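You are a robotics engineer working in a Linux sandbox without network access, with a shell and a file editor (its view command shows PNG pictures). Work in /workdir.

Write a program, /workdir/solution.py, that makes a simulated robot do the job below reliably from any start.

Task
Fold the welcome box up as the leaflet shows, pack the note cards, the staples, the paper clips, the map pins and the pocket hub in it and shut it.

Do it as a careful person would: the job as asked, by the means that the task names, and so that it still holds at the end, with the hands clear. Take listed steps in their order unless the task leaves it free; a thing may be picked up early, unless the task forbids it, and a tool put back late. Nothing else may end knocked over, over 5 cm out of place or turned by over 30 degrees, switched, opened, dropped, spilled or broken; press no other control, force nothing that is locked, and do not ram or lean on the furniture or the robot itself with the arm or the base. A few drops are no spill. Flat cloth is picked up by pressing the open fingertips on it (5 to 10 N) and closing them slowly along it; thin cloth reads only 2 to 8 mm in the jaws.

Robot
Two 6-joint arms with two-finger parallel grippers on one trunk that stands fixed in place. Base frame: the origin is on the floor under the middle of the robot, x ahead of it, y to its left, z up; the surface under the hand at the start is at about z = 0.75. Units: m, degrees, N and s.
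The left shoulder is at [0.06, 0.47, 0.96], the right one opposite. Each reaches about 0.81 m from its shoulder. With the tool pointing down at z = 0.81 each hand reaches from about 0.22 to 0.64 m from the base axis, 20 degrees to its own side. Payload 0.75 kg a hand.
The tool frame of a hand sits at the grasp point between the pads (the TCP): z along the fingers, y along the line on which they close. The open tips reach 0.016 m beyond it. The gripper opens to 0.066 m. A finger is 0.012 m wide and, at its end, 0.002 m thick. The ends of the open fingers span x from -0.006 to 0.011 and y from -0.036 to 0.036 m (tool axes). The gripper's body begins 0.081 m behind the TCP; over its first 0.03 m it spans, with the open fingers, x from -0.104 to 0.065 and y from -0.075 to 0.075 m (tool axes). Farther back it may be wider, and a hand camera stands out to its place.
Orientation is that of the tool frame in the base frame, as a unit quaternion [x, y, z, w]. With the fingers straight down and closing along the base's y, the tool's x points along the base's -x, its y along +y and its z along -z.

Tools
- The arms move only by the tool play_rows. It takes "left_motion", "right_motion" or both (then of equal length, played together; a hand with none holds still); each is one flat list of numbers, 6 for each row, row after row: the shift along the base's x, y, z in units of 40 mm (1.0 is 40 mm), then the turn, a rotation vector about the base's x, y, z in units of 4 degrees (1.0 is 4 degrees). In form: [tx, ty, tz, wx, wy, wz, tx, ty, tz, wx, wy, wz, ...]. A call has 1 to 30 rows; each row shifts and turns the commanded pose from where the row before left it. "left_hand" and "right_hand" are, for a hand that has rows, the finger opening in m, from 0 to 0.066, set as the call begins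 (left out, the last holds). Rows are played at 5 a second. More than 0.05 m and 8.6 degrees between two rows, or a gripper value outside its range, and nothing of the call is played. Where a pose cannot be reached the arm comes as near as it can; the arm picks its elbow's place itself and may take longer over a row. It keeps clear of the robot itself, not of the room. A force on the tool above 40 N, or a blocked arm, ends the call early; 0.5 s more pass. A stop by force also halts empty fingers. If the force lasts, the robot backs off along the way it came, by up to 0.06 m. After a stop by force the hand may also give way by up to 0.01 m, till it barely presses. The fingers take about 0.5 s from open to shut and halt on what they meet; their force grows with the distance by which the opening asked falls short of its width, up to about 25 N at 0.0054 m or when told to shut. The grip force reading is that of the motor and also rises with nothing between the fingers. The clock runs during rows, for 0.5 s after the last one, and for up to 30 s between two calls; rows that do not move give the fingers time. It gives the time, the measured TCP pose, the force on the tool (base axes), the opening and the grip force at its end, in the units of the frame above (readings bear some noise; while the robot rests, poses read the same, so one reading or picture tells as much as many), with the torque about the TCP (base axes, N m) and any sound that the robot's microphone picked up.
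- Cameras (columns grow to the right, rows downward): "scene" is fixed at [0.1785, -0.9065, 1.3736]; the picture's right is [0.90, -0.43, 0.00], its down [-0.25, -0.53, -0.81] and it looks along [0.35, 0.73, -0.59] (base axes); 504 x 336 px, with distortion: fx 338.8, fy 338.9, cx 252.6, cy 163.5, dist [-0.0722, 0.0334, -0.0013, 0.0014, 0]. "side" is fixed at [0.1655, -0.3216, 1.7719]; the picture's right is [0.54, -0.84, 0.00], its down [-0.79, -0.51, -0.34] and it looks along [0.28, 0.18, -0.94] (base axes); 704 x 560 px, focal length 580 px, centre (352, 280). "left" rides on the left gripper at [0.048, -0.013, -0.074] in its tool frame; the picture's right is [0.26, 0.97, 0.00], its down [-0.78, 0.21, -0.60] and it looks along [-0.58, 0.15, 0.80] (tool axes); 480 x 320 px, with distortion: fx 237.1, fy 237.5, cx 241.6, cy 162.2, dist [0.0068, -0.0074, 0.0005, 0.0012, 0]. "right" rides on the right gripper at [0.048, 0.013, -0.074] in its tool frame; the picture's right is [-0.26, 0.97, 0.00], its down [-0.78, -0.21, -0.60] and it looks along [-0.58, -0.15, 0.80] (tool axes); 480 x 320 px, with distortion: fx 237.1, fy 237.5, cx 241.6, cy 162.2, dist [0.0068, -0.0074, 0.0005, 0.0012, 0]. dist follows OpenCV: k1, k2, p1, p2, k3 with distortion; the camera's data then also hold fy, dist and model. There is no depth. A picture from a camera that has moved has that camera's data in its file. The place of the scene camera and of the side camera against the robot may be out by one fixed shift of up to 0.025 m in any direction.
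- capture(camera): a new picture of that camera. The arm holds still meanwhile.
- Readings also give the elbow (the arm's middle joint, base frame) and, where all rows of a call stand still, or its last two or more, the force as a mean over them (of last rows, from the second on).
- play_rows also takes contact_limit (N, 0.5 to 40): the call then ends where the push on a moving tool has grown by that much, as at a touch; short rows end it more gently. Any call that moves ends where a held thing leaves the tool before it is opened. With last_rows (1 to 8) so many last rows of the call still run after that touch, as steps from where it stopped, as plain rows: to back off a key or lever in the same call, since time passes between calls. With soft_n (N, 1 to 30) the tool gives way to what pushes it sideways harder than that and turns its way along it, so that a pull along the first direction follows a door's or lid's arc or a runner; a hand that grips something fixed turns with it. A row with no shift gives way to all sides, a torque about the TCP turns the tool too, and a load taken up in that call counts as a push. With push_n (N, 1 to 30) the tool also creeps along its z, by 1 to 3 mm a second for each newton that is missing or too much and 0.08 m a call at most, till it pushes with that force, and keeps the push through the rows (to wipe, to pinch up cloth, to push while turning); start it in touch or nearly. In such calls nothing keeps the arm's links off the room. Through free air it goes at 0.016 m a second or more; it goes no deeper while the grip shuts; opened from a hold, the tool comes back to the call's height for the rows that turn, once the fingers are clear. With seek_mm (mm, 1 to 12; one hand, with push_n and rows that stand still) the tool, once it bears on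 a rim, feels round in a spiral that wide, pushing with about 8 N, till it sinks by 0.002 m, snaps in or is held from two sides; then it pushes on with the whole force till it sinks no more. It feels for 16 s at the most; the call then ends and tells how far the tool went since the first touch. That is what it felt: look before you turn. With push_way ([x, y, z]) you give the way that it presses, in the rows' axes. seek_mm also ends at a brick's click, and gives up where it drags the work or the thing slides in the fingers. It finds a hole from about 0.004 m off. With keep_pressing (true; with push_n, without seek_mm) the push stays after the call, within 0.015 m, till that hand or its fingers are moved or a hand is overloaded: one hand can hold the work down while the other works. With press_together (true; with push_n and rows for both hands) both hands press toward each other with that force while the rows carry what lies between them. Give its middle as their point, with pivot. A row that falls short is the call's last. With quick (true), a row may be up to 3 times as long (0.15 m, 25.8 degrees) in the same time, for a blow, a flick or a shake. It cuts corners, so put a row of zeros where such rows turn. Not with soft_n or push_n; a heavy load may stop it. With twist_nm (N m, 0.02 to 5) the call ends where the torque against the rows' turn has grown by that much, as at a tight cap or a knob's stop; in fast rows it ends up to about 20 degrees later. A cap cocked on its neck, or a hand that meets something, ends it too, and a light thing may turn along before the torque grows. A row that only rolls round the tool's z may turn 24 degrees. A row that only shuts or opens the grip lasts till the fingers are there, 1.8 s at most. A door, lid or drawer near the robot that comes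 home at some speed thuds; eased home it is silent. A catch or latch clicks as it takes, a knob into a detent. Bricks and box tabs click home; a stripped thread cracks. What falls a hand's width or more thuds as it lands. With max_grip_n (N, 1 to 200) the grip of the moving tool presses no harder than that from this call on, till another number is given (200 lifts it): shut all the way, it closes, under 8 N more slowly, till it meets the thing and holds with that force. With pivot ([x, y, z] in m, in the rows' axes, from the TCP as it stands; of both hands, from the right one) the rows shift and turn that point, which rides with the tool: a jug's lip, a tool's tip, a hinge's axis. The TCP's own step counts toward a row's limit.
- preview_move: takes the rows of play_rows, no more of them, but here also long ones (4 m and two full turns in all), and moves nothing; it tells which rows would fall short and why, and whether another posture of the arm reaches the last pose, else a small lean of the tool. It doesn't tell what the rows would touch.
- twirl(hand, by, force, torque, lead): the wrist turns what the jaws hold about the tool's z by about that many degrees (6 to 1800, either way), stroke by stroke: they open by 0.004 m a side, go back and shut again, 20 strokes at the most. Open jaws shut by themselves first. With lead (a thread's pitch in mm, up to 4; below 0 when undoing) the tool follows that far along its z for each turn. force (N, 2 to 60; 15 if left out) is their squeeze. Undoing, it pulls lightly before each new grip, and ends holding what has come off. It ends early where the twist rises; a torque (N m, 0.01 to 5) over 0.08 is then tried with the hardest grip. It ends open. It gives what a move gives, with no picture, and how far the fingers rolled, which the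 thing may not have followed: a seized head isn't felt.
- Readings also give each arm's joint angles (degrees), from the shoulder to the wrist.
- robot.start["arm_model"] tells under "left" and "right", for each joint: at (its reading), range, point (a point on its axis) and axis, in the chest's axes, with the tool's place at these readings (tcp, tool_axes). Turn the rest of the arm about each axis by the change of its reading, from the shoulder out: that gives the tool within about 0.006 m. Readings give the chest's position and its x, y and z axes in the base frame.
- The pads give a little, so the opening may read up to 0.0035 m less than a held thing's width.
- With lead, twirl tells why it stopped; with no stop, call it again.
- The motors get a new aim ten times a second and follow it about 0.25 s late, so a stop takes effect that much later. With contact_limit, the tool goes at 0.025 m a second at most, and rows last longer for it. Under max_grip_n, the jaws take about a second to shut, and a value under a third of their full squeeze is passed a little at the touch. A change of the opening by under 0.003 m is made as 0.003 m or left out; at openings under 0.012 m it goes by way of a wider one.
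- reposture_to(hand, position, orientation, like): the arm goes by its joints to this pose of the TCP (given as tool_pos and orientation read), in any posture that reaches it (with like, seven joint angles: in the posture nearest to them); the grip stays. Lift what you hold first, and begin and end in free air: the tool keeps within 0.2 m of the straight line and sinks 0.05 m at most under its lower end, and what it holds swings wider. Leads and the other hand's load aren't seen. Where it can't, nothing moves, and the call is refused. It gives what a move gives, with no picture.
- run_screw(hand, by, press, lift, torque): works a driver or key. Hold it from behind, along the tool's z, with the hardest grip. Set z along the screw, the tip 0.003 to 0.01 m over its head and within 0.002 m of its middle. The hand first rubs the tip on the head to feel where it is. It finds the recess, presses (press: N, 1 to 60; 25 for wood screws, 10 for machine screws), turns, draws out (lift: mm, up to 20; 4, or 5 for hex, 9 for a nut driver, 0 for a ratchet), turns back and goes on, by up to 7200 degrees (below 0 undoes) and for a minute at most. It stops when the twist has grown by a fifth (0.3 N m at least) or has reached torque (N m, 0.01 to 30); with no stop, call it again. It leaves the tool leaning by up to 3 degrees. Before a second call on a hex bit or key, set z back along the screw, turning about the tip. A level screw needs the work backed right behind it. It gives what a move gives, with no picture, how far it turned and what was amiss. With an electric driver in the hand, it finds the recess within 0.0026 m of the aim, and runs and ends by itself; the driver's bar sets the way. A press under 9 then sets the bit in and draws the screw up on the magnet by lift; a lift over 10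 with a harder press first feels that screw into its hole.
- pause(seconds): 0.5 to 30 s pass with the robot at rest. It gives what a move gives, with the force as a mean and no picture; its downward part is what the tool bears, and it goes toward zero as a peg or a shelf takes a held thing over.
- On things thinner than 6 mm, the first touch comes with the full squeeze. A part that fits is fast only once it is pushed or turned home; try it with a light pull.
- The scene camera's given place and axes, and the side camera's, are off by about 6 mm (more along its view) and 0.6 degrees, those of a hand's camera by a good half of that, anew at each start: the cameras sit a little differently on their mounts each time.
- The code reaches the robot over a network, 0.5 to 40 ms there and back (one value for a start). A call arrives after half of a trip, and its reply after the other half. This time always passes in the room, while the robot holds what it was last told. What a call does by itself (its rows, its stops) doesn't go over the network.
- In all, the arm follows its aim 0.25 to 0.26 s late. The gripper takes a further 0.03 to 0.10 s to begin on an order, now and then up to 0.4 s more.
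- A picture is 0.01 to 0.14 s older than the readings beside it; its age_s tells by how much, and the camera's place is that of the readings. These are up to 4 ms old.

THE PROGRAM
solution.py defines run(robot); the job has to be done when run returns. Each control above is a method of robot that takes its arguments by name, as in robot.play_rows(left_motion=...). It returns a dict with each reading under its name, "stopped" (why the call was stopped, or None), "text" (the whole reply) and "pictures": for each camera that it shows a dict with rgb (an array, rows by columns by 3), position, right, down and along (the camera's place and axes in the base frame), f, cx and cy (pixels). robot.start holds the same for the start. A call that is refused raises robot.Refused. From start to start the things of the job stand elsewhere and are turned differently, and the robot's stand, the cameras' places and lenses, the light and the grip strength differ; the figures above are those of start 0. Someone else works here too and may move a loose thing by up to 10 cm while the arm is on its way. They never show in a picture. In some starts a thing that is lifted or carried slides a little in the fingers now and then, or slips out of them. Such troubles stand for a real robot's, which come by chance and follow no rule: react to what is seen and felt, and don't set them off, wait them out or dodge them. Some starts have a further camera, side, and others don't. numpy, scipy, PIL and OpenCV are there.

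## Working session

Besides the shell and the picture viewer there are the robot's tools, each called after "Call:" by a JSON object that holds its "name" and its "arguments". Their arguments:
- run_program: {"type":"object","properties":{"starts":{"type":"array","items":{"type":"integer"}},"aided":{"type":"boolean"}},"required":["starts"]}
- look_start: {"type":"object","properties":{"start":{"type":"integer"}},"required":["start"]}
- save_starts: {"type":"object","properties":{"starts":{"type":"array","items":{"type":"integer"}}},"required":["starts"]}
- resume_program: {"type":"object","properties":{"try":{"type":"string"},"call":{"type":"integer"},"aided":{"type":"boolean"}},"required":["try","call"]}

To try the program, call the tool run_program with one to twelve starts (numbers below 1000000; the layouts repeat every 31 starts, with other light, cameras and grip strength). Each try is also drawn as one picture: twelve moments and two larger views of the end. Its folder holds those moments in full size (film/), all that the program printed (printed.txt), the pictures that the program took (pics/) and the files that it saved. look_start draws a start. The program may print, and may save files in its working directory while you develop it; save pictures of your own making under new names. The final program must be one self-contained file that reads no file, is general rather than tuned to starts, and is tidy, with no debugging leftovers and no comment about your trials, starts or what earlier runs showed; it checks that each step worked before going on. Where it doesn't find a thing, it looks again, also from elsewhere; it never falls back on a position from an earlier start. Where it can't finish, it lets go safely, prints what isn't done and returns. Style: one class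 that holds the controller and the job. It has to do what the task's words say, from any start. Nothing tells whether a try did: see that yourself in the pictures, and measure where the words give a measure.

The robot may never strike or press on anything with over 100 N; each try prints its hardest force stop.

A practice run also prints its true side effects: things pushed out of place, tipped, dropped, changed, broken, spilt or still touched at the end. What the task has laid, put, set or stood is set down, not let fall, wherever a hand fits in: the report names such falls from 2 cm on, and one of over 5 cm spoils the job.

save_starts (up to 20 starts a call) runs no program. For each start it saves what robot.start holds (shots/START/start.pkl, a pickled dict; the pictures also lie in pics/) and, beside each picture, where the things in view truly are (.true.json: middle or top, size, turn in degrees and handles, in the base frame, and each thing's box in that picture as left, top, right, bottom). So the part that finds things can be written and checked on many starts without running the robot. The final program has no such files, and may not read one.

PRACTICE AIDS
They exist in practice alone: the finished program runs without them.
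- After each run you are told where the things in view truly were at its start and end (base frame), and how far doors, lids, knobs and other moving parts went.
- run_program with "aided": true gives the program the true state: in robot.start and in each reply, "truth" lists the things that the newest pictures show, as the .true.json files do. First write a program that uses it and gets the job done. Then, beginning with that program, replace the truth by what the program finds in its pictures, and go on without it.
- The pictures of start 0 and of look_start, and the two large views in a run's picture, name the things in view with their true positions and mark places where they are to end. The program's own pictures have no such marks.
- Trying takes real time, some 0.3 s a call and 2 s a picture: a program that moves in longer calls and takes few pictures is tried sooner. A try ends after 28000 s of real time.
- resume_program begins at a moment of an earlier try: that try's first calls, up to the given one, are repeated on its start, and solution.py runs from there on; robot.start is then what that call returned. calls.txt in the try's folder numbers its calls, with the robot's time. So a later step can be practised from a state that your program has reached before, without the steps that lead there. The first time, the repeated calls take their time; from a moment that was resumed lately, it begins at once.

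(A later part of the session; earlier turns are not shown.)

```bash
cd /workdir; cat p/1geom.py; cat p/2arm.py
```

```text
"""Folds a roll-end mailer box, packs five goods into it and shuts it."""
import re
from contextlib import suppress
from functools import lru_cache
from itertools import product
from types import SimpleNamespace as Rec

import cv2
import numpy as np
from scipy.ndimage import gaussian_filter1d
from scipy.optimize import least_squares
from scipy.spatial import cKDTree
from scipy.spatial.transform import Rotation

rad, deg, norm = np.radians, np.degrees, np.linalg.norm
TABLE = 0.75
TRAY = np.array([0.085, 0.15, 0.008])                     # half width, half length, height
OTHER = {"left": "right", "right": "left"}

# The arms: shoulders, joint signs, limits and axes, link masses (link, kg, centre).
SHOULDER = {"left": np.array([0.06, 0.47, 0.96]), "right": np.array([0.06, -0.47, 0.96])}
JOINT_SIGN = {"left": np.array([-1.0, 1, 1, -1, 1, -1]), "right": np.ones(6)}
JOINT_LOW = rad([-175, -104, 2, -175, -105, -175])
JOINT_HIGH = rad([175, 70, 178, 175, 126, 175])
JOINT_AXIS = (2, 1, 1, 2, 1, 2)
MASSES = ((1, 0.79, (0.02, 0, 0.22)), (2, 0.32, (0, 0, 0.105)), (3, 0.41, (0, 0, 0.05)),
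          (4, 0.12, (0, 0, 0.047)), (5, 0.6, (-0.012, 0, -0.11)))
GIVE = np.array([1.0, 0.27, 0.27, 2.0, 1.1, 5])           # degrees per N m of a push
SAG = np.array([0, 0.17, 0.22, 1.0, 0.6, 5])              # degrees per N m of these masses
STICK = np.array([0.25, 0.1, 0.22, 0.1, 0.13, 0.25])      # degrees lost to friction
STICK_LOAD = np.array([0, 0.095, 0.07, 0, 0, 0])          # more of them per N m
TIP, WIDE = 0.016, 0.066                                  # fingertip beyond the TCP; full opening
GOOD = -7                                                 # the score of a way that needs no bettering

# The blank, lying flat: origin under the middle of its floor, y toward the lid.
BOARD = 0.0028


def both_sides(half):
    return half + [(-x, y) for x, y in half[::-1]]


def blank_panels():
    """Each panel's parent, a point of its crease, its way out from there, and its outline."""
    panels = {
        "floor": (None, (0, 0), (1, 0), both_sides([(0.1015, -0.0816), (0.1015, 0.0816)])),
        "front wall": ("floor", (0, -0.0816), (0, -1), both_sides([(0.1023, -0.1295), (0.1023, -0.0816)])),
        "wall top": ("front wall", (0, -0.1295), (0, -1), both_sides([(0.099, -0.1364), (0.099, -0.1295)])),
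        "inner wall": ("wall top", (0, -0.1364), (0, -1), both_sides(
            [(0.039, -0.1835), (0.041, -0.1868), (0.072, -0.1868), (0.074, -0.1835), (0.0954, -0.1835), (0.099, -0.1364)])),
        "back wall": ("floor", (0, 0.0816), (0, 1), both_sides([(0.101, 0.0816), (0.101, 0.1291)])),
        "lid": ("back wall", (0, 0.1291), (0, 1), both_sides([(0.0968, 0.1291), (0.0968, 0.2823)])),
        "lid flap": ("lid", (0, 0.2823), (0, 1), both_sides([(0.0922, 0.2823), (0.08, 0.321)])),
    }
    paired = {
        "side": ("floor", (0.1015, 0), (1, 0),
                 [(0.1015, -0.0782), (0.149, -0.0782), (0.149, 0.0782), (0.1015, 0.0782)]),
        "front ear": ("side", (0.126, -0.0782), (0, -1),
                      [(0.1045, -0.1395), (0.1374, -0.1395), (0.1475, -0.1187), (0.1475, -0.0782),
                       (0.1045, -0.0782)]),
        "back ear": ("side", (0.126, 0.0782), (0, 1),
                     [(0.1045, 0.0782), (0.1475, 0.0782), (0.1475, 0.113), (0.137, 0.132), (0.1045, 0.132)]),
        "lid wing": ("lid", (0.0968, 0.219), (1, 0),
                     [(0.0968, 0.135), (0.1087, 0.139), (0.121, 0.1494), (0.131, 0.1643), (0.137, 0.1785),
                      (0.137, 0.259), (0.0968, 0.2745)]),
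    }
    for side, s in (("right ", 1), ("left ", -1)):
        for name, (parent, at, out, outline) in paired.items():
            panels[side + name] = (side + parent if parent == "side" else parent, (s * at[0], at[1]),
                                   (s * out[0], out[1]), [(s * x, y) for x, y in outline[::s]])
    return {name: Rec(parent=parent, outline=np.array(outline),
                      extent=((*np.min(outline, 0), 0), (*np.max(outline, 0), BOARD)),
                      crease=pose([*at, BOARD / 2], rot_z(np.arctan2(out[1], out[0]))))
            for name, (parent, at, out, outline) in panels.items()}


def rot_x(a):
    c, s = np.cos(a), np.sin(a)
    return np.array([[1, 0, 0], [0, c, -s], [0, s, c]])


def rot_y(a):
    c, s = np.cos(a), np.sin(a)
    return np.array([[c, 0, s], [0, 1, 0], [-s, 0, c]])


def rot_z(a):
    c, s = np.cos(a), np.sin(a)
    return np.array([[c, -s, 0], [s, c, 0], [0, 0, 1]])


def rot_vector(R):
    return cv2.Rodrigues(np.array(R, float))[0].ravel()


def rot_matrix(v):
    return cv2.Rodrigues(np.array(v, float))[0]


def pose(p=(0, 0, 0), R=np.eye(3)):
    T = np.eye(4)
    T[:3, :3], T[:3, 3] = R, p
    return T


def inverse(T):
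    return pose(-T[:3, :3].T @ T[:3, 3], T[:3, :3].T)


def apply(T, points):
    return np.asarray(points, float) @ T[:3, :3].T + T[:3, 3]


def unit(v):
    return np.asarray(v, float) / norm(v)


def wrap(a):
    return (a + np.pi) % (2 * np.pi) - np.pi


def heading(T):
    return np.arctan2(T[1, 0], T[0, 0])


def axes(z, y):
    """The orientation with this z axis and its y axis nearest to the given one."""
    z = unit(z)
    y = unit(np.asarray(y, float) - z * np.dot(y, z))
    return np.c_[np.cross(y, z), y, z]


def blend(A, B, s):
    turn = rot_matrix(rot_vector(B[:3, :3] @ A[:3, :3].T) * s)
    return pose(A[:3, 3] + (B[:3, 3] - A[:3, 3]) * s, turn @ A[:3, :3])


def in_rows(start, path, speed, spin):
    """The poses, five a second, that follow a path at these speeds (m/s, degrees/s)."""
    rows = []
    for goal in path:
        seconds = max(norm(goal[:3, 3] - start[:3, 3]) / speed,
                      deg(norm(rot_vector(goal[:3, :3] @ start[:3, :3].T))) / spin)
        n = max(1, int(np.ceil(5 * seconds)))
        rows += [blend(start, goal, (i + 1) / n) for i in range(n)]
        start = goal
    return rows


def as_rows(poses):
    return [float(v) for A, B in zip(poses, poses[1:])
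            for v in (*(B[:3, 3] - A[:3, 3]) / 0.04, *deg(rot_vector(B[:3, :3] @ A[:3, :3].T)) / 4)]


def tip_at(frame, point, R, tool_point=(0, 0, TIP)):
    """The tool pose that puts a point of the tool on a point of the frame, turned by R in that frame."""
    return frame @ pose(np.asarray(point, float) - R @ np.asarray(tool_point, float), R)


def leaning(hand, point, tilt, roll=0, swing=0):
    """The fingertips on a point, the tool tilted back toward its shoulder or, by swing, past it."""
    out = point - SHOULDER[hand]
    return tip_at(pose(), point, rot_z(np.arctan2(out[1], out[0]) + rad(swing)) @ rot_y(-rad(tilt)) @ DOWN @ rot_z(rad(roll)))


def nearer_hand(T):
    return "left" if T[1, 3] > 0 else "right"


def link_frames(hand, q):
    frames = [pose(SHOULDER[hand], rot_z(q[0]))]
    for p, R in (((0, 0, 0), rot_y(q[1])), ((0.05955, 0, 0.3), rot_y(q[2])), ((0, 0, 0.2), rot_z(q[3])),
                 ((0, 0, 0.1), rot_y(q[4])), ((0, 0, 0.1998), rot_z(q[5]))):
        frames.append(frames[-1] @ pose(p, R))
    return frames


def forward(hand, q):
    return link_frames(hand, q)[-1]


def joints_for(hand, T, near=None):
    """The joint angles of a tool pose, or None where it is too far."""
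    wrist = T[:3, 3] - 0.1998 * T[:3, 2] - SHOULDER[hand]
    upper, fore, crook = np.hypot(0.05955, 0.3), 0.3, np.arctan2(0.05955, 0.3)
    c = (wrist @ wrist - upper ** 2 - fore ** 2) / (2 * upper * fore)
    if abs(c) > 0.985:
        return None
    bend = np.arccos(c)
    q1 = np.arctan2(wrist[1], wrist[0])
    q2 = np.arctan2(norm(wrist[:2]), wrist[2]) - np.arctan2(fore * np.sin(bend), upper + fore * c) - crook
    M = (rot_z(q1) @ rot_y(q2 + bend + crook)).T @ T[:3, :3]
    q = np.array([q1, q2, bend + crook, np.arctan2(M[1, 2], M[0, 2]), np.arccos(np.clip(M[2, 2], -1, 1)),
                  np.arctan2(M[2, 1], -M[2, 0])])
    if near is None:
        return q if abs(q[3]) < rad(110) else wrap(q + [0, 0, 0, np.pi, -2 * q[4], np.pi])
    both = (q, q + [0, 0, 0, np.pi, -2 * q[4], np.pi])
    return min((near + wrap(x - near) for x in both), key=lambda x: np.abs(x - near).sum())


def joint_room(q):
    return -99 if q is None else deg(min((q - JOINT_LOW).min(), (JOINT_HIGH - q).min()))


def joint_path(hand, poses, q=None):
    """Joint angles along poses, with more rows where the wrist swings; None where the arm can't follow."""
    path = []
    for T in poses:
        goals = [T]
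        while goals:
            new = joints_for(hand, goals[-1], q)
            if joint_room(new) < 4 or abs(new[4]) < rad(7) or len(goals) > 4:
                return None
            if q is not None and np.abs(new - q).max() > rad(10):
                goals.append(blend(forward(hand, q), goals[-1], 0.5))
            else:
                q = new
                path.append(q)
                goals.pop()
    return path


def joint_torques(frames, link, point, force):
    """What a force at a point of a link asks of each joint."""
    return np.array([np.cross(point - T[:3, 3], force) @ T[:3, k] if j <= link else 0.0
                     for j, (T, k) in enumerate(zip(frames, JOINT_AXIS))])


def weight_torques(frames):
    return sum(joint_torques(frames, link, apply(frames[link], centre), (0, 0, -9.81 * mass))
               for link, mass, centre in MASSES)


def panel_frames(place, angles):
    """For each panel, what takes its points from the flat blank to the room."""
    frames = {}
    for name, panel in PANELS.items():
        frames[name] = place if panel.parent is None else (
            frames[panel.parent] @ panel.crease @ pose(R=rot_y(-rad(angles[name]))) @ inverse(panel.crease))
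    return frames


@lru_cache(None)
def hand_points(opening):
    """Points on the fingers, and points on the rest of the hand, in the tool frame."""
    fingers = [(0.0025 + sx * (0.0055 + 0.33 * min(d, 0.068)), sy * (opening / 2 + y), TIP - d)
               for d in (0, 0.012, 0.024, 0.036, 0.05, 0.07, 0.09) for sx in (-1, 0, 1) for sy in (-1, 1)
               for y in (0.1 * d, min(0.0017 + 0.45 * d, 0.017 + 0.14 * d))]
    body = [(x, y, z) for x in (-0.024, 0.028) for y in np.linspace(-0.072, 0.072, 7) for z in (-0.075, -0.11)]
    body += [(x, y, z) for y in (-0.025, 0.025) for x, z in (
        (0.065, -0.078), (0.06, -0.105), (-0.07, -0.1), (-0.095, -0.09), (-0.115, -0.085), (-0.125, -0.12),
        (-0.095, -0.15), (-0.06, -0.17), (0.035, -0.14), (0.035, -0.17), (0.03, -0.21), (-0.03, -0.21))]
    return np.array(fingers), np.array(body)


def arm_points(hand, q, opening):
    """Points on the fingers, and points on the rest of the hand and the forearm, in the room."""
    frames = link_frames(hand, q)
    fingers, body = (apply(frames[5], points) for points in hand_points(round(opening, 3)))
    forearm = [(x, y, z) for z in (0, 0.06, 0.12, 0.18, 0.24, 0.29) for x, y in ((0.03, 0), (-0.02, 0.04), (-0.02, -0.04))]
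    return fingers, np.vstack([body, apply(frames[2], forearm)])


def outside(points, low, high):
    """How far points lie outside a box with these corners; below zero inside it."""
    over = np.maximum(np.asarray(low) - points, points - np.asarray(high))
    return norm(np.maximum(over, 0), axis=-1) + np.minimum(over.max(-1), 0)


def jaw_gap(length, pin, angle, tilt):
    """The opening that holds a panel at an angle, one fingertip resting this far inside its crease."""
    a, t = rad(angle), rad(tilt)
    if angle - tilt > 84:                                 # the other one's tip is on the panel's face
        return (BOARD / 2 * (1 + np.cos(a)) + pin * np.sin(a)) / np.sin(a - t)
    return (pin * np.cos(t) + length * np.cos(a - t) + BOARD / 2 * (np.sin(a - t) - np.sin(t))
            - 0.1 * (length * np.sin(a - t) - pin * np.sin(t)))


class Trouble(Exception):
    """A step can't be done or didn't work."""


class BoxPacker:
    """Drives both arms, keeps a model of the box and the goods up to date, and does the job."""

    def __init__(self, robot):
        self.robot = robot
        self.reading = robot.start
        self.arm = {hand: Rec(offset=np.zeros(6), eye=np.eye(4), slack=np.zeros(6), lag=np.zeros(6), force=np.zeros(3),
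                              opening=WIDE, busy=False, command=None, q=self.read_joints(hand)) for hand in SHOULDER}
        self.place = None
        self.angle = {name: 0.0 for name in PANELS}
        self.keep = 0.59
        self.tray = None
        self.near_limit = ([0], [0.2])
        self.far_limit = ([0], [0.55])

    # ------------------------------------------------------------------ the arms

    def call(self, control, **arguments):
        reply = getattr(self.robot, control)(**arguments)
        if "left_tool_pos" in reply:
            self.reading = reply
        return reply

    def read_pose(self, hand):
        return pose(self.reading[hand + "_tool_pos"],
                    Rotation.from_quat(self.reading[hand + "_orientation"]).as_matrix())

    def read_joints(self, hand):
        return rad(np.array(self.reading[hand + "_joint angles"])[[0, 1, 3, 4, 5, 6]]) * JOINT_SIGN[hand]

    def tool(self, hand):
        """Where the tool is, with the joints' zero errors taken out."""
        q = self.read_joints(hand)
        return forward(hand, q + self.arm[hand].offset) @ inverse(forward(hand, q)) @ self.read_pose(hand)

    def aim(self, hand):
        return forward(hand, self.arm[hand].q)

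    def opening(self, hand):
        return self.reading[hand + "_opening"]

    def reposture(self, hand, q):
        """Goes by the joints; this also makes the commanded pose known, from which rows count."""
        arm = self.arm[hand]
        T = forward(hand, q - arm.offset)
        reply = self.call("reposture_to", hand=hand, position=T[:3, 3].tolist(),
                          orientation=Rotation.from_matrix(T[:3, :3]).as_quat().tolist(),
                          like=np.insert(deg((q - arm.offset) * JOINT_SIGN[hand]), 2, 0).tolist())
        if reply["stopped"]:
            self.settle()
            raise Trouble(f"the {hand} arm stopped: {reply['stopped']}")
        arm.command, arm.q, arm.force = T, q, np.zeros(3)

    def settle(self):
        """After a stop the commands are where the arms have got to."""
        for hand, arm in self.arm.items():
            arm.command, arm.q, arm.force = self.holding(hand), self.read_joints(hand) + arm.offset, np.zeros(3)

    def holding(self, hand):
        """The command that keeps an arm where it is against its own weight."""
        q = joints_for(hand, self.read_pose(hand), self.read_joints(hand))
        return forward(hand, q - rad(SAG * weight_torques(link_frames(hand, q))))

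    def true_up(self, hand):
        """In free air, what the tool is off its aim tells how far the command is from what it was taken to be."""
        arm, tool, aim = self.arm[hand], self.tool(hand), self.aim(hand)
        if norm(self.reading[hand + "_ft_force"]) < 15:
            arm.command = pose(arm.command[:3, 3] + tool[:3, 3] - aim[:3, 3], tool[:3, :3] @ aim[:3, :3].T @ arm.command[:3, :3])

    def sync(self, hand):
        q = self.read_joints(hand) + self.arm[hand].offset
        self.reposture(hand, q - rad([0, 1.5, 0, 0, 0, 0]))

    def play(self, hand, path, opening=None, force=None, **options):
        """Plays joint angles as rows, allowing for sag and friction; force is what the fingertips are to exert."""
        arm = self.arm[hand]
        before = arm.force
        if force is not None:
            arm.force = np.array(force, float)
        if not before.any():
            arm.lag = np.zeros(6)
        if opening is not None:
            options[hand + "_hand"] = arm.opening = float(np.clip(opening, 0, WIDE))
        commands = [arm.command]
        for i, q in enumerate(path):
            frames = link_frames(hand, q)
            weight = weight_torques(frames)
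            push = joint_torques(frames, 5, apply(frames[5], (0, 0, TIP)),
                                 before + (arm.force - before) * min(1, (i + 1) / min(3, len(path))))
            step = (q - arm.q) / rad(0.15)
            arm.slack = np.clip(step, -0.5, 0.5) if arm.force[2] < -4 else np.clip(arm.slack + step, -1, 1)
            lead = (STICK + STICK_LOAD * abs(weight - 1.4 * push)) * arm.slack + GIVE * push - SAG * weight
            for goal in in_rows(arm.command, [forward(hand, q - arm.offset + arm.lag + rad(lead))], 0.24, 42):
                commands.append(goal)
                arm.q, arm.command = q, goal
        while len(commands) > 1:
            reply = self.call("play_rows", **{hand + "_motion": as_rows(commands[:31])}, **options)
            options.pop(hand + "_hand", None)
            done = 30
            if "left the tool" in str(reply["stopped"]):  # a panel gave way: both arms take up their loads again
                done = int(re.search(r"row (\d+)", reply["stopped"])[1])
                back = {hand: commands[done], OTHER[hand]: self.arm[OTHER[hand]].command}
                reply = self.call("play_rows", **{h + "_motion": as_rows([blend(self.holding(h), T, s / 3) for s in range(4)])
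                                                  for h, T in back.items()})
            if reply["stopped"] or any("out of reach" in key for key in reply):
                self.settle()
                raise Trouble(f"the {hand} arm stopped: {reply['stopped'] or 'a row fell short'}")
            commands = commands[done:]

    def move(self, hand, *poses, speed=0.1, spin=30, **options):
        """Goes straight through the poses."""
        path = joint_path(hand, in_rows(self.aim(hand), poses, speed, spin), self.arm[hand].q)
        if path is None:
            raise Trouble(f"the {hand} arm can't follow its path")
        self.play(hand, path, **options)

    def stay(self, hand, rows=1, **options):
        self.play(hand, [self.arm[hand].q] * rows, **options)

    def wait(self, seconds):
        self.call("pause", seconds=seconds)

    def room(self, hand, path, opening, others=None, free=False):
        """The least clearance along a path; with free, the fingers are to stay off the box and the table too."""
        parts = [arm_points(hand, q, opening) for q in path[::max(1, len(path) // 10)] + path[-1:]]
        fingers, body = (np.vstack(part) for part in zip(*parts))
        whole = np.vstack([fingers, body])
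        loose = whole if free else body
        gaps = [self.furniture_room(whole), loose[:, 2].min() - TABLE - 0.002,
                np.maximum(self.table_room(fingers) - 0.005, 3 * (fingers[:, 2] - TABLE - 0.006)).min()]
        if self.place is not None:
            for name, frame in panel_frames(self.place, self.angle).items():
                gaps.append(outside(apply(inverse(frame), loose), *PANELS[name].extent).min() - 0.005)
        if others is None:
            others = self.cloud(OTHER[hand], [self.arm[OTHER[hand]].q], self.arm[OTHER[hand]].opening)
        if len(others):
            gaps.append(cKDTree(others).query(whole, distance_upper_bound=0.1)[0].min() - 0.04)
        return min(gaps)

    @staticmethod
    def cloud(hand, path, opening):
        return np.vstack([np.vstack(arm_points(hand, q, opening)) for q in path[::max(1, len(path) // 6)] + path[-1:]])

    def furniture_room(self, points):
        """How far points stay from the robot's stand, the tray, and what stands at the back of the table."""
        x, y, z = points.T
        gaps = [np.maximum(x - 0.198, z - 0.865), np.interp(y, *self.far_limit) - x + 0.7 * (z - TABLE)]
        if self.tray is not None:
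            gaps.append(outside(apply(inverse(self.tray), points), -TRAY - (0, 0, 1), TRAY + (0, 0, 0.018)) - 0.004)
        return np.min(gaps)

    def table_room(self, points):
        return points[:, 0] - np.interp(points[:, 1], *self.near_limit)

    def route(self, hand, goal, height, opening):
        """Joint angles up to a height, over, and down to the goal; None where something is in the way."""
        def raised(T):
            return pose((0, 0, max(0, height - T[2, 3]))) @ T

        start = self.aim(hand)
        up = joint_path(hand, in_rows(start, [raised(start)], 0.15, 30), self.arm[hand].q) or [self.arm[hand].q]
        down = joint_path(hand, [goal] + in_rows(goal, [goal, raised(goal)], 0.12, 30)) or joint_path(hand, [goal])
        if down is None:
            return None
        change = down[-1] - up[-1]
        n = 1 + int(max(deg(np.abs(change[[0, 3, 4, 5]]).sum() + abs(change[1] + change[2])) / 7.5,
                        deg(np.abs(change[:3]).max()) / 3.5))
        over = [up[-1] + change * i / n for i in range(n + 1)]
        if up[-1][4] * down[-1][4] > 0:
            lifted = [joints_for(hand, raised(forward(hand, q)), q) for q in over]
            if all(joint_room(q) > 2 and q[4] * np.sign(up[-1][4]) > rad(7) for q in lifted):
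                over = lifted
        least = min(0, self.room(hand, up[-1:], opening, free=True), self.room(hand, down[-1:], opening, free=True))
        return (up, over, down[::-1]) if self.room(hand, over, opening, free=True) >= least - 1e-4 else None

    def travel(self, hand, goal, height=0.84, **options):
        opening = options.get("opening", self.arm[hand].opening)
        if joints_for(hand, goal) is None:
            raise Trouble(f"the {hand} arm doesn't reach that far")
        self.make_room(hand, np.linspace(self.arm[hand].q, joints_for(hand, goal), 6).tolist())
        for more in (0, 0.04, 0.08, 0.14, 0.2):
            route = self.route(hand, goal, height + more, opening)
            if route:
                break
        else:
            raise Trouble(f"the {hand} arm finds no way")
        up, over, down = route
        if up[-1][4] * down[0][4] > 0:
            self.play(hand, up + over[1:-1] + down[:1], **options)
            self.true_up(hand)
        else:                                             # rows can't pass through the straight wrist
            self.play(hand, up, **options)
            self.reposture(hand, down[0])
        if np.abs(down[-1] - down[0]).max() > 1e-3:
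            self.play(hand, down)
            self.true_up(hand)

    def park(self, hand):
        goal = leaning(hand, SHOULDER[hand] * (1, 0.9, 1) + (0.27, 0, 0), 10)
        if norm(goal - self.aim(hand)) > 0.02:
            self.travel(hand, goal, 0.9)

    def make_room(self, hand, path):
        """Parks the other arm if it is idle and near this path."""
        other = self.arm[OTHER[hand]]
        gap = cKDTree(self.cloud(OTHER[hand], [other.q], WIDE)).query(self.cloud(hand, path[1:], WIDE))[0].min()
        if gap < 0.05 and not other.force.any() and not other.busy:
            self.arm[hand].busy = True
            try:
                self.park(OTHER[hand])
            finally:
                self.arm[hand].busy = False

    def best(self, ways, poses_of, opening, others=()):
        """The way whose poses its arm follows most easily and with the most room; None if there is none."""
        rated = []
        for way in ways:
            poses = poses_of(way)
            if any(joints_for(way.hand, T) is None for T in (poses[0], poses[len(poses) // 2], poses[-1])):
                continue
            way.path = joint_path(way.hand, in_rows(poses[0], poses, 0.2, 40))
            room = -1 if way.path is None else self.room(way.hand, way.path, opening, others)
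            if room > -0.006:
                q = deg(way.path)
                way.score = (2000 * min(0, room - 0.006) + min(0, min(map(joint_room, way.path)) - 15)
                             + 0.5 * min(0, q[:, 4].min() - 20) + 0.3 * min(0, q[:, 2].min() - 55)
                             - 0.02 * np.abs(np.diff(q, axis=0)).sum() - 0.01 * abs(q[0, 5]) - getattr(way, "cost", 0))
                rated.append(way)
        return max(rated, key=lambda way: way.score, default=None)

    def press(self, hand, newtons):
        """Bears down with the fingertips, which are in touch; the aim counts from where they really rest."""
        arm = self.arm[hand]
        self.stay(hand, 2, force=(0, 0, -0.5 * newtons))
        arm.lag = joints_for(hand, self.read_pose(hand), arm.q) + arm.offset - arm.q
        self.stay(hand, 2, force=(0, 0, -newtons))

    def catch_up(self, hand):
        """Makes up for most of what a loaded arm trails its aim, unless it pushes hard already."""
        arm = self.arm[hand]
        if norm(self.reading[hand + "_ft_force"]) < 20:
            arm.lag = arm.lag + 0.6 * np.clip(arm.q - arm.offset - self.read_joints(hand), -rad(2), rad(2))
```

```bash
cd /workdir; cat p/1see.py; cat p/3see.py
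```

```text
def blank_edges():
    """Short pieces of the blank's outline, creases and slots; fold names the panel that a crease turns."""
    pieces, names = [], list(PANELS)
    lines = [("floor", (x, -0.0765), (x + 0.034, -0.0765), True) for x in (-0.073, 0.039)]
    lines += [(name, a, b, False) for name, panel in PANELS.items() for a, b in zip(panel.outline, np.roll(panel.outline, -1, 0))]
    for name, a, b, slot in lines:
        run = np.subtract(b, a)
        n, out = round(norm(run) / 0.014), unit((run[1], -run[0]))
        for middle in (a + run * (i + 0.5) / n for i in range(n)):
            beside = [other for other, panel in PANELS.items() if name in (panel.parent, other) or other == PANELS[name].parent
                      if cv2.pointPolygonTest(np.float32(panel.outline), tuple(middle + 0.001 * out), False) > 0]
            fold = -1 if slot or not beside else max(names.index(name), names.index(beside[0]))
            pieces.append((names.index(name), fold, slot, (*middle, BOARD / 2), (*run / n, 0), (*out, 0)))
    return Rec(**{key: np.array(column) for key, column in zip(("panel", "fold", "slot", "middle", "run", "out"), zip(*pieces))})


def view_of(picture):
    """A picture without distortion, with its camera and the logarithm of its brightness where that isn't black."""
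    K = np.array([[picture["f"], 0, picture["cx"]], [0, picture.get("fy", picture["f"]), picture["cy"]], [0, 0, 1]])
    rgb = cv2.undistort(picture["rgb"], K, np.array(picture.get("dist", np.zeros(5)), float)).astype(np.float32)
    grey = rgb @ np.float32([0.2, 0.35, 0.45])
    black = cv2.morphologyEx(np.uint8(cv2.blur(grey, (3, 3)) < 0.27 * np.percentile(grey, 85)), cv2.MORPH_OPEN, np.ones((7, 7)))
    shade = np.where(cv2.dilate(black, np.ones((5, 5))), np.nan, np.log(grey + 8))
    R = Rotation.from_matrix(np.c_[picture["right"], picture["down"], picture["along"]]).as_matrix()
    return Rec(rgb=rgb, shade=shade, K=K, pose=pose(picture["position"], R))


def project(view, points, camera=None):
    rays = apply(inverse(view.pose if camera is None else camera), points) @ view.K.T
    return rays[..., :2] / np.maximum(rays[..., 2:], 1e-3)


def sample(image, pixels):
    values = cv2.remap(image, np.float32(pixels).reshape(len(pixels), -1, 2), None, cv2.INTER_LINEAR, borderValue=[np.nan] * 3)
    return values.reshape(pixels.shape[:-1] + image.shape[2:])


def grid(low, high, cell, z=TABLE):
    """Points of a level plane, with x by rows and y by columns."""
    return np.stack(np.meshgrid(*(np.arange(a, b, cell) for a, b in zip(low, high)), [z], indexing="ij"), -1)[:, :, 0]


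def on_panels(place, angles, panels, points):
    frames = np.array(list(panel_frames(place, angles).values()))[panels]
    return np.einsum("nij,nj->ni", frames[:, :3, :3], points) + frames[:, :3, 3]


def edges_in_sight(eye, place, angles):
    """The pieces of edge that show from a point: as a dark line, as the end of the white, or as a change of shade."""
    frames = panel_frames(place, angles)
    eyes = np.array([apply(inverse(frame), eye) for frame in frames.values()])
    ray = eyes[EDGES.panel] - EDGES.middle
    outward, folds = (ray * EDGES.out).sum(1), np.array([*angles.values(), 90])[EDGES.fold]
    cut = (EDGES.fold < 0) & ~EDGES.slot & (outward > 0.35 * abs(ray[:, 2]))
    point = EDGES.middle + np.outer(~cut * np.sign(ray[:, 2]), (0, 0, BOARD / 2))
    room = on_panels(place, angles, EDGES.panel, point)
    groove = (abs(folds) < 10) & (EDGES.fold == EDGES.panel) & (ray[:, 2] > 0) & (point[:, 1] > -0.08)
    shows = groove | (abs(folds) > 25)
    for panel, frame, there in zip(PANELS.values(), frames.values(), eyes):
        local = apply(inverse(frame), room)
        share = (BOARD / 2 - local[:, 2]) / (there[2] - local[:, 2] + 1e-9)
        through = local + share[:, None] * (there - local)
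        shows &= (share < 0) | (share > 1) | (outside(through, *panel.extent) > 0) | (abs(local[:, 2] - BOARD / 2) < 1e-5)
    kind = np.select((cut | EDGES.slot, groove, (EDGES.fold < 0) & (apply(inverse(place), room)[:, 2] < 0.008)), (LINE, GROOVE, RIM), STEP)
    return Rec(panel=EDGES.panel[shows], point=point[shows], run=EDGES.run[shows], out=EDGES.out[shows], kind=kind[shows])


def edge_maps(shade):
    """How strongly each kind of edge shows in a picture, for sixteen directions across it."""
    known = np.float32(np.isfinite(shade))
    smooth = cv2.GaussianBlur(np.nan_to_num(shade), (0, 0), 1.1) / (cv2.GaussianBlur(known, (0, 0), 1.1) + 1e-6)
    known, maps = cv2.erode(known, np.ones((3, 3))), []
    for a in np.arange(16) * np.pi / 8:
        def across(image):
            return np.tensordot(np.float32([np.cos(a), np.sin(a)]), np.gradient(image), 1)

        u, v = np.tensordot(rot_z(-a)[:2, :2], np.mgrid[-4:5, -4:5], 1)
        kernel = np.exp(-2 * u ** 2) * (abs(v) < 4.1)
        slope = cv2.filter2D(across(smooth), -1, kernel / kernel.sum())
        maps.append([cv2.dilate(np.clip(strength * known, 0, 1), np.ones((2, 2))) for strength in (30 * across(slope), -35 * slope, 20 * abs(slope))])
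    maps = np.float32(maps)
    return np.float32([[m - cv2.blur(m, (21, 21)) * known for m in kinds] for kinds in maps])


def search_box(view, places, angles, reach, cell):
    """Tries places of the box with all level shifts within reach; gives the best one and its score."""
    eye, low = view.pose[:3, 3], places[0][:2, 3] - reach - 0.37
    maps = edge_maps(sample(view.shade, project(view, grid(low, places[0][:2, 3] + reach + 0.37, cell))))
    shifts, best = [np.arange(-r, r, cell) for r in np.broadcast_to(reach, 2)], (-1, None)
    for place in places:
        seen = edges_in_sight(eye, place, angles)
        middle, end, out = (on_panels(place, angles, seen.panel, seen.point + d) for d in (0, seen.run, 0.001 * seen.out))
        scale = (eye[2] - TABLE) / np.maximum(eye[2] - middle[:, 2], 0.02)
        middle, end, out = (eye[:2] + (p - eye)[:, :2] * (eye[2] - TABLE) / np.maximum(eye[2] - p[:, 2:], 0.02) for p in (middle, end, out))
        normal = (end - middle) @ [[0, 1], [-1, 0]]
        normal *= np.sign((normal * (out - middle)).sum(1))[:, None]
        way = np.round(np.arctan2(normal[:, 1], normal[:, 0]) * 8 / np.pi).astype(int) % 16
        rows, columns = (np.clip((middle[:, k, None] + np.outer(scale, shifts[k]) - low[k]) / cell + 1, 0, maps.shape[2 + k] - 1).astype(int) for k in (0, 1))
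        rows = ((way * 3 + seen.kind % 3)[:, None] * maps.shape[2] + rows) * maps.shape[3]
        score = np.tensordot(np.float32(WEIGHT[seen.kind]), maps.take(rows[:, :, None] + columns[:, None]), 1)
        i, j = np.unravel_index(score.argmax(), score.shape)
        if score[i, j] > best[0]:
            best = score[i, j], pose((shifts[0][i], shifts[1][j], 0)) @ place
    return best[::-1]


def find_edges(view, camera, place, angles, reach):
    """Looks up to reach pixels across each piece of edge; gives where it is found and how clearly."""
    seen = edges_in_sight(camera[:3, 3], place, angles)
    middle, end, out = (project(view, on_panels(place, angles, seen.panel, seen.point + d), camera) for d in (0, 0.1 * seen.run, 0.001 * seen.out))
    normal = (end - middle) @ [[0, 1], [-1, 0]]
    normal *= (np.where((normal * (out - middle)).sum(1) < 0, -1, 1) / (norm(normal, axis=1) + 1e-9))[:, None]
    steps = np.arange(-reach - 5, reach + 5.1, 0.5)
    profile = sample(view.shade, middle[:, None, None] + steps[:, None, None] * normal[:, None, None]
                     + np.linspace(-4.5, 4.5, 9)[:, None] * (end - middle)[:, None, None]).mean(2)
    slope = np.gradient(gaussian_filter1d(profile, 1.5, truncate=2.5), axis=1)
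    narrow, wide = (np.gradient(gaussian_filter1d(slope, width, truncate=2), axis=1) for width in (1.5, 3.5))
    strength = np.choose(seen.kind[:, None], (110 * narrow, -70 * slope, 70 * abs(slope), 550 * wide))
    a, b, c = strength[:, 9:-11], strength[:, 10:-10], strength[:, 11:-9]
    rating = np.where((b > a) & (b >= c), np.minimum(b, 2) * np.exp(-(steps[10:-10] / reach) ** 2), 0)
    k, n = rating.argmax(1), np.arange(len(rating))
    shift = steps[10 + k] + np.nan_to_num(0.25 * (a - c) / np.minimum(a - 2 * b + c, -1e-6))[n, k].clip(-0.5, 0.5)
    seen.normal, seen.pixel, seen.open = normal, middle + shift[:, None] * normal, np.isfinite(b[:, b.shape[1] // 2])
    seen.weight = np.where(seen.open & (rating[n, k] > 0), np.clip(1.3 * b[n, k] - 0.3, 0, 1), 0) * WEIGHT[seen.kind]
    return seen


def finger_corners(views):
    """The pixels of the open fingertips' inner corners: the fingers are what is dark in all of a hand's pictures."""
    light, view = np.max([view.rgb.mean(2) / np.percentile(view.rgb, 85) for view in views], 0), views[0]
    corners = []
    for corner in CORNERS:
        near, beyond = project(view, [corner, corner * (1.2, 0.96, 1)], view.seat)
        pixels = grid(near - 30, near + 30, 0.25)[..., :2]
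        pixels = pixels[sample(light, pixels) < 0.62]
        corners.append(pixels[np.argsort(pixels @ (beyond - near))[-12:]].mean(0) if len(pixels) else near)
    return np.array(corners)


def doubts_of(camera_shift, camera_turn, box_shift, box_turn, angles=0):
    """How far each value of a fit may be off, from metres and degrees."""
    return 1e-6 + np.r_[[camera_shift] * 3, [rad(camera_turn)] * 3, box_shift, box_shift, rad(box_turn), np.broadcast_to(angles, len(PANELS))]


def fit_box(view, place, angles, doubts):
    """Fits the camera (6 values), the box's place (3) and its angles to the edges in a picture, each within its doubt."""
    def state(x):
        x = x * doubts
        return (view.pose @ pose(x[:3], rot_matrix(x[3:6])), place @ pose((*x[6:8], 0), rot_z(x[8])),
                {name: a + d for (name, a), d in zip(angles.items(), x[9:])})

    def misses(x):
        camera, *box = state(x)
        return ((project(view, on_panels(*box, seen.panel, seen.point), camera) - seen.pixel) * seen.normal).sum(1)

    x, ones = np.zeros(len(doubts)), np.eye(len(doubts))
    for reach in (7, 5, 4, 3, 2.5, 2.5):
        seen = find_edges(view, *state(x), reach)
        miss = misses(x)
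        slopes, step = np.array([(misses(x + 0.01 * d) - miss) * 100 for d in ones]).T, 0 * x
        for width in (0.6, 0.35, 0.25, 0.25):
            weight = 2 * seen.weight ** 2 / (1 + ((miss + slopes @ step) / (width * reach)) ** 2) ** 2
            known = slopes.T * weight @ slopes
            step = -np.linalg.solve(known + ones, slopes.T @ (weight * miss) + x)
        x = x + step
    camera, place, angles = state(x)
    hits = seen.weight * (abs(miss + slopes @ step) < 1)
    return Rec(camera=camera, place=place, angles=angles, known=known / np.outer(doubts, doubts), seen=seen, miss=miss + slopes @ step,
               doubts=doubts * np.sqrt(np.diag(np.linalg.inv(known + ones))), hits=hits.sum(),
               share=hits.sum() / (WEIGHT[seen.kind] @ seen.open + 1e-6))


LINE, RIM, STEP, GROOVE = range(4)
WEIGHT = np.array([1, 1, 0.45, 0.6])
PANELS = blank_panels()
EDGES = blank_edges()
DOWN = axes((0, 0, -1), (0, 1, 0))
SIGHT = pose((0.048, 0, -0.074), rot_y(rad(-18)))         # the middle of what a hand's camera sees past the fingers
CORNERS = np.array([(0.0078, y, TIP) for y in (-0.0333, 0.0333)])

    # ------------------------------------------------------------------ seeing

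    def snap(self, camera):
        """A new picture; one from a hand gets its true place, and the fingers are blanked out."""
        view = view_of(self.call("capture", camera=camera)["pictures"][camera])
        if camera in self.arm:
            view.hand, view.q, view.read = camera, self.read_joints(camera), view.pose
            view.seat = inverse(self.read_pose(camera)) @ view.read
            points = hand_points(round(self.opening(camera), 3))[0]
            for side in (1, -1):
                finger = apply(self.read_pose(camera), points[(side * points[:, 1] >= 0) & (points[:, 2] > -0.06)])
                cv2.fillConvexPoly(view.shade, cv2.convexHull(np.int32(project(view, finger))), np.nan)
            view.pose = self.true_camera(view)
        return view

    def true_camera(self, view):
        arm = self.arm[view.hand]
        return forward(view.hand, view.q + arm.offset) @ inverse(forward(view.hand, view.q)) @ view.read @ arm.eye

    def viewpoints(self, hand, target, distances, swings=(0,)):
        """Joint angles at which the hand's camera sees a point of the room past the fingers."""
        found = []
        for distance, tilt, swing, roll in product(distances, (-15, 5, 25, 40, 52), swings, range(-150, 151, 30)):
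            q = joints_for(hand, leaning(hand, target, tilt, roll, swing) @ pose((0, 0, TIP - distance)) @ inverse(SIGHT))
            if joint_room(q) > 15 and q[4] > rad(20) and q[2] < rad(135) and abs(q[0]) < rad(75) and self.room(hand, [q], WIDE, free=True) > 0.025:
                found.append(q)
        return found

    def peer(self, hand, target, distance, tried=()):
        """A picture of a point from as straight above it as the arm easily gets, in a posture unlike the tried views'."""
        options = [q for q in self.viewpoints(hand, target, (distance, distance + 0.06)) if all(norm(q - view.q) > 0.8 for view in tried)]
        if not options:
            raise Trouble(f"the {hand} hand gets no new view")
        q = min(options, key=lambda q: norm(q - self.arm[hand].q) + 8 * norm((forward(hand, q) @ SIGHT)[:2, 3] - target[:2]))
        self.travel(hand, forward(hand, q), opening=WIDE, max_grip_n=200)
        return self.snap(hand)

    def survey(self):
        """Finds the blank, and learns from pictures of it how far the joints and the hands' cameras are off."""
        for attempt in range(3):
            for hand in SHOULDER:
                self.park(hand)
            scene = self.snap("side" if attempt == 1 and "side" in self.robot.start["pictures"] else "scene")
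            places = [pose((0.45, 0, TABLE), rot_z(rad(a))) for a in range(0, 360, 2)]
            self.place = search_box(scene, places, self.angle, np.array([0.2, 0.45]), 0.004)[0]
            views = [view for hand in SHOULDER for view in self.circle_blank(hand)]
            if self.calibrate(views):
                rough = search_box(scene, [self.place], self.angle, 0.06, 0.004)[0]
                scene.pose = self.place @ inverse(rough) @ scene.pose
                scene.pose = fit_box(scene, self.place, self.angle, doubts_of(0.01, 0.5, 0, 0)).camera
                self.map_table(views + [scene])
                return self.map_table(views + [scene, self.peer(nearer_hand(self.tray), self.tray[:3, 3], 0.36)])
        raise Trouble("the blank isn't to be found")

    def circle_blank(self, hand):
        """Pictures of the flat blank from postures that are far apart."""
        target = min(apply(self.place, [(0, -0.03, 0), (0, 0.06, 0)]), key=lambda point: norm(point - SHOULDER[hand]))
        options = [q for q in self.viewpoints(hand, target, (0.28, 0.38, 0.45), (-60, 0, 60)) if forward(hand, q)[2, 3] > TABLE + 0.17]
        chosen, views = options[:1], []
        while 0 < len(chosen) < 8:
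            chosen.append(max(options, key=lambda q: norm((q - chosen) * (1, 1, 1, 1, 1, 0.6), axis=1).min()))
        for q in sorted(chosen, key=lambda q: q[5]):
            with suppress(Trouble):
                self.travel(hand, forward(hand, q), opening=WIDE)
                views.append(self.snap(hand))
        self.park(hand)
        return views

    def place_view(self, view):
        """Works out from where against the flat blank a picture was taken; tells whether that came out clearly."""
        view.pose = self.true_camera(view)
        places = [self.place @ pose((0, 0, z), rot_matrix(rad(turn)))
                  for z, *turn in product((0, -0.013, 0.013), (0, -3.5, 3.5), (0, -3.5, 3.5), range(-8, 9, 2))]
        view.pose = self.place @ inverse(search_box(view, places, self.angle, 0.09, 0.003)[0]) @ view.pose
        for _ in range(2):
            fit = fit_box(view, self.place, self.angle, doubts_of(0.02, 3.5, 0, 0))
            view.pose = fit.camera
        spread = np.linalg.inv(fit.known[:6, :6] + np.eye(6)) + np.diag(doubts_of(0.0004, 0.06, 0, 0)[:6] ** 2)
        view.from_blank, view.trust = inverse(self.place) @ fit.camera, np.linalg.cholesky(np.linalg.inv(spread))
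        return fit.hits > 35 and fit.share > 0.58

    def calibrate(self, views):
        """Fits the joints' zero errors, the cameras' seats and the blank's place; tells whether the pictures agree."""
        def misses(x):
            self.place = rough @ pose((*0.03 * x[:2], 0), rot_z(0.03 * x[2]))
            for arm, own in zip(self.arm.values(), x[3:].reshape(2, 12)):
                arm.offset, arm.eye = 0.025 * own[:6], pose((0.004, 0.004, 0.007) * own[6:9], rot_matrix(0.006 * own[9:]))
            errors = [inverse(self.place @ view.from_blank) @ self.true_camera(view) for view in placed]
            return np.reshape([np.r_[E[:3, 3], rot_vector(E[:3, :3])] @ view.trust for E, view in zip(errors, placed)], (-1, 6))

        def all_misses(x):
            return np.r_[x, misses(x).ravel(), np.ravel([project(own[0], CORNERS, own[0].seat @ self.arm[own[0].hand].eye) - pixels
                                                         for own, pixels in zip(by_hand, corners)])]

        rough, placed = self.place, []
        by_hand = [own for own in ([view for view in views if view.hand == hand] for hand in SHOULDER) if len(own) > 3]
        corners = [finger_corners(own) for own in by_hand]
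        for _ in range(2):
            placed += [view for view in views if not any(view is other for other in placed) and self.place_view(view)]
            while placed:
                off = norm(misses(least_squares(all_misses, np.zeros(27), method="lm").x), axis=1)
                if off.max() < 9:
                    break
                del placed[off.argmax()]
        self.p("cal", *off.round().astype(int))
        for view in views:
            view.pose = self.true_camera(view)
        return all(sum(view.hand == hand for view in placed) >= 5 for hand in SHOULDER)

    def map_table(self, views):
        """Finds the table's near edge and the tray: what is dark from everywhere isn't the table's top."""
        cell, low = 0.004, np.array([0.1, -0.7])
        points = grid(low, (0.85, 0.7), cell)
        around = apply(self.place, grid((-0.13, -0.16), (0.13, 0.3), 0.01, 0))
        light = np.fmax.reduce([sample(view.rgb.min(2), project(view, points))
                                / np.nanpercentile(sample(view.rgb.min(2), project(view, around)), 85) for view in views])
        top, ys = np.clip(light, 0.55, 0.8), np.linspace(-0.5, 0.3, 80)

        def rise(line):
            rows, columns = (np.polyval(line, ys) - low[0]) / cell, (ys - low[1]) / cell
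            return np.nansum(sample(top, np.dstack([columns, rows + 2])) - sample(top, np.dstack([columns, rows - 2])))

        self.near_limit = ys, np.polyval(max(product(np.arange(-0.3, 0.3, 0.01), np.arange(0.12, 0.42, cell)), key=rise), ys)
        dark = np.float32(light < 0.65) * (points[..., 0] > np.interp(points[..., 1], *self.near_limit))
        spots, window = [], grid((-0.2, -0.2), (0.201, 0.201), cell, 0)
        for turn in rad(range(0, 180, 2)):
            gap = outside(window @ rot_z(turn), -TRAY, TRAY)
            match = cv2.filter2D(dark, -1, np.float32(np.clip(-gap / 0.006, -1, 1) * (gap < 0.02)))
            match = cv2.blur(match, (5, 5))
            spots.append((match.max(), pose(points.reshape(-1, 3)[match.argmax()], rot_z(turn))))
        self.tray = max(spots, key=lambda spot: spot[0])[1]
        self.light = light

        # The table is known to be free as far back as the blank and the tray lie.
        blank = apply(self.place, grid((-0.149, -0.16), (0.15, 0.3), 0.0149, 0)).reshape(-1, 3)
        taken = np.vstack([blank, apply(self.tray, grid(-TRAY[:2] - 0.03, TRAY[:2] + 0.03, 0.01, 0)).reshape(-1, 3)])
        self.far_limit = ys, [np.max(taken[:, 0] + 0.02 - 0.6 * abs(taken[:, 1] - y), initial=max(0.54, x + 0.31)) for y, x in zip(*self.near_limit)]

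    def track(self, view, names, reach):
        """Fits the box to a picture; the named panels may be far from their expected angles."""
        places = [self.place @ pose(R=rot_z(a)) for a in np.arange(-6 * reach, 6.01 * reach, 0.025)]
        place, angles = search_box(view, places, self.angle, reach, 0.002)[0], dict(self.angle)
        loose = [0.2 if angle == 0 else 2 for angle in angles.values()]
        for name in names:
            def clarity(angle):
                seen = find_edges(view, view.pose, place, {**angles, name: angle}, 2.5)
                return seen.weight.sum() - 0.04 * abs(angle - self.angle[name])

            angles[name] = max(np.arange(max(-3, angles[name] - 60), min(125, angles[name] + 35), 2.5), key=clarity)
            loose[list(angles).index(name)] = 8
        fit = fit_box(view, place, angles, doubts_of(0.0006, 0.1, 0.005, 2, loose))
        fit.sure = (fit.share > 0.5 and fit.hits > 20 and fit.doubts[6:8].max() < 0.0015
                    and all(doubt < 3.5 for doubt in fit.doubts[9:]))
        return fit

    def look(self, hand, *names):
        """Finds the box again, and how the named panels stand; where a picture leaves doubt, from elsewhere too."""
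        frames = panel_frames(self.place, self.angle)
        target = np.mean([apply(frames[name], np.mean(PANELS[name].extent, 0)) for name in ("floor", *names, *names)], 0)
        views = []
        for distance, reach in ((0.27, 0.03), (0.27, 0.06), (0.38, 0.13), (0.33, 0.13), (0.27, 0.13)):
            views.append(self.peer(hand, target, distance, views))
            fit = self.track(views[-1], names, reach)
            if fit.sure:
                self.place = fit.place
                self.angle = {name: angle if self.angle[name] or name in names else 0.0 for name, angle in fit.angles.items()}
                return
        raise Trouble("the box can't be made out")
```

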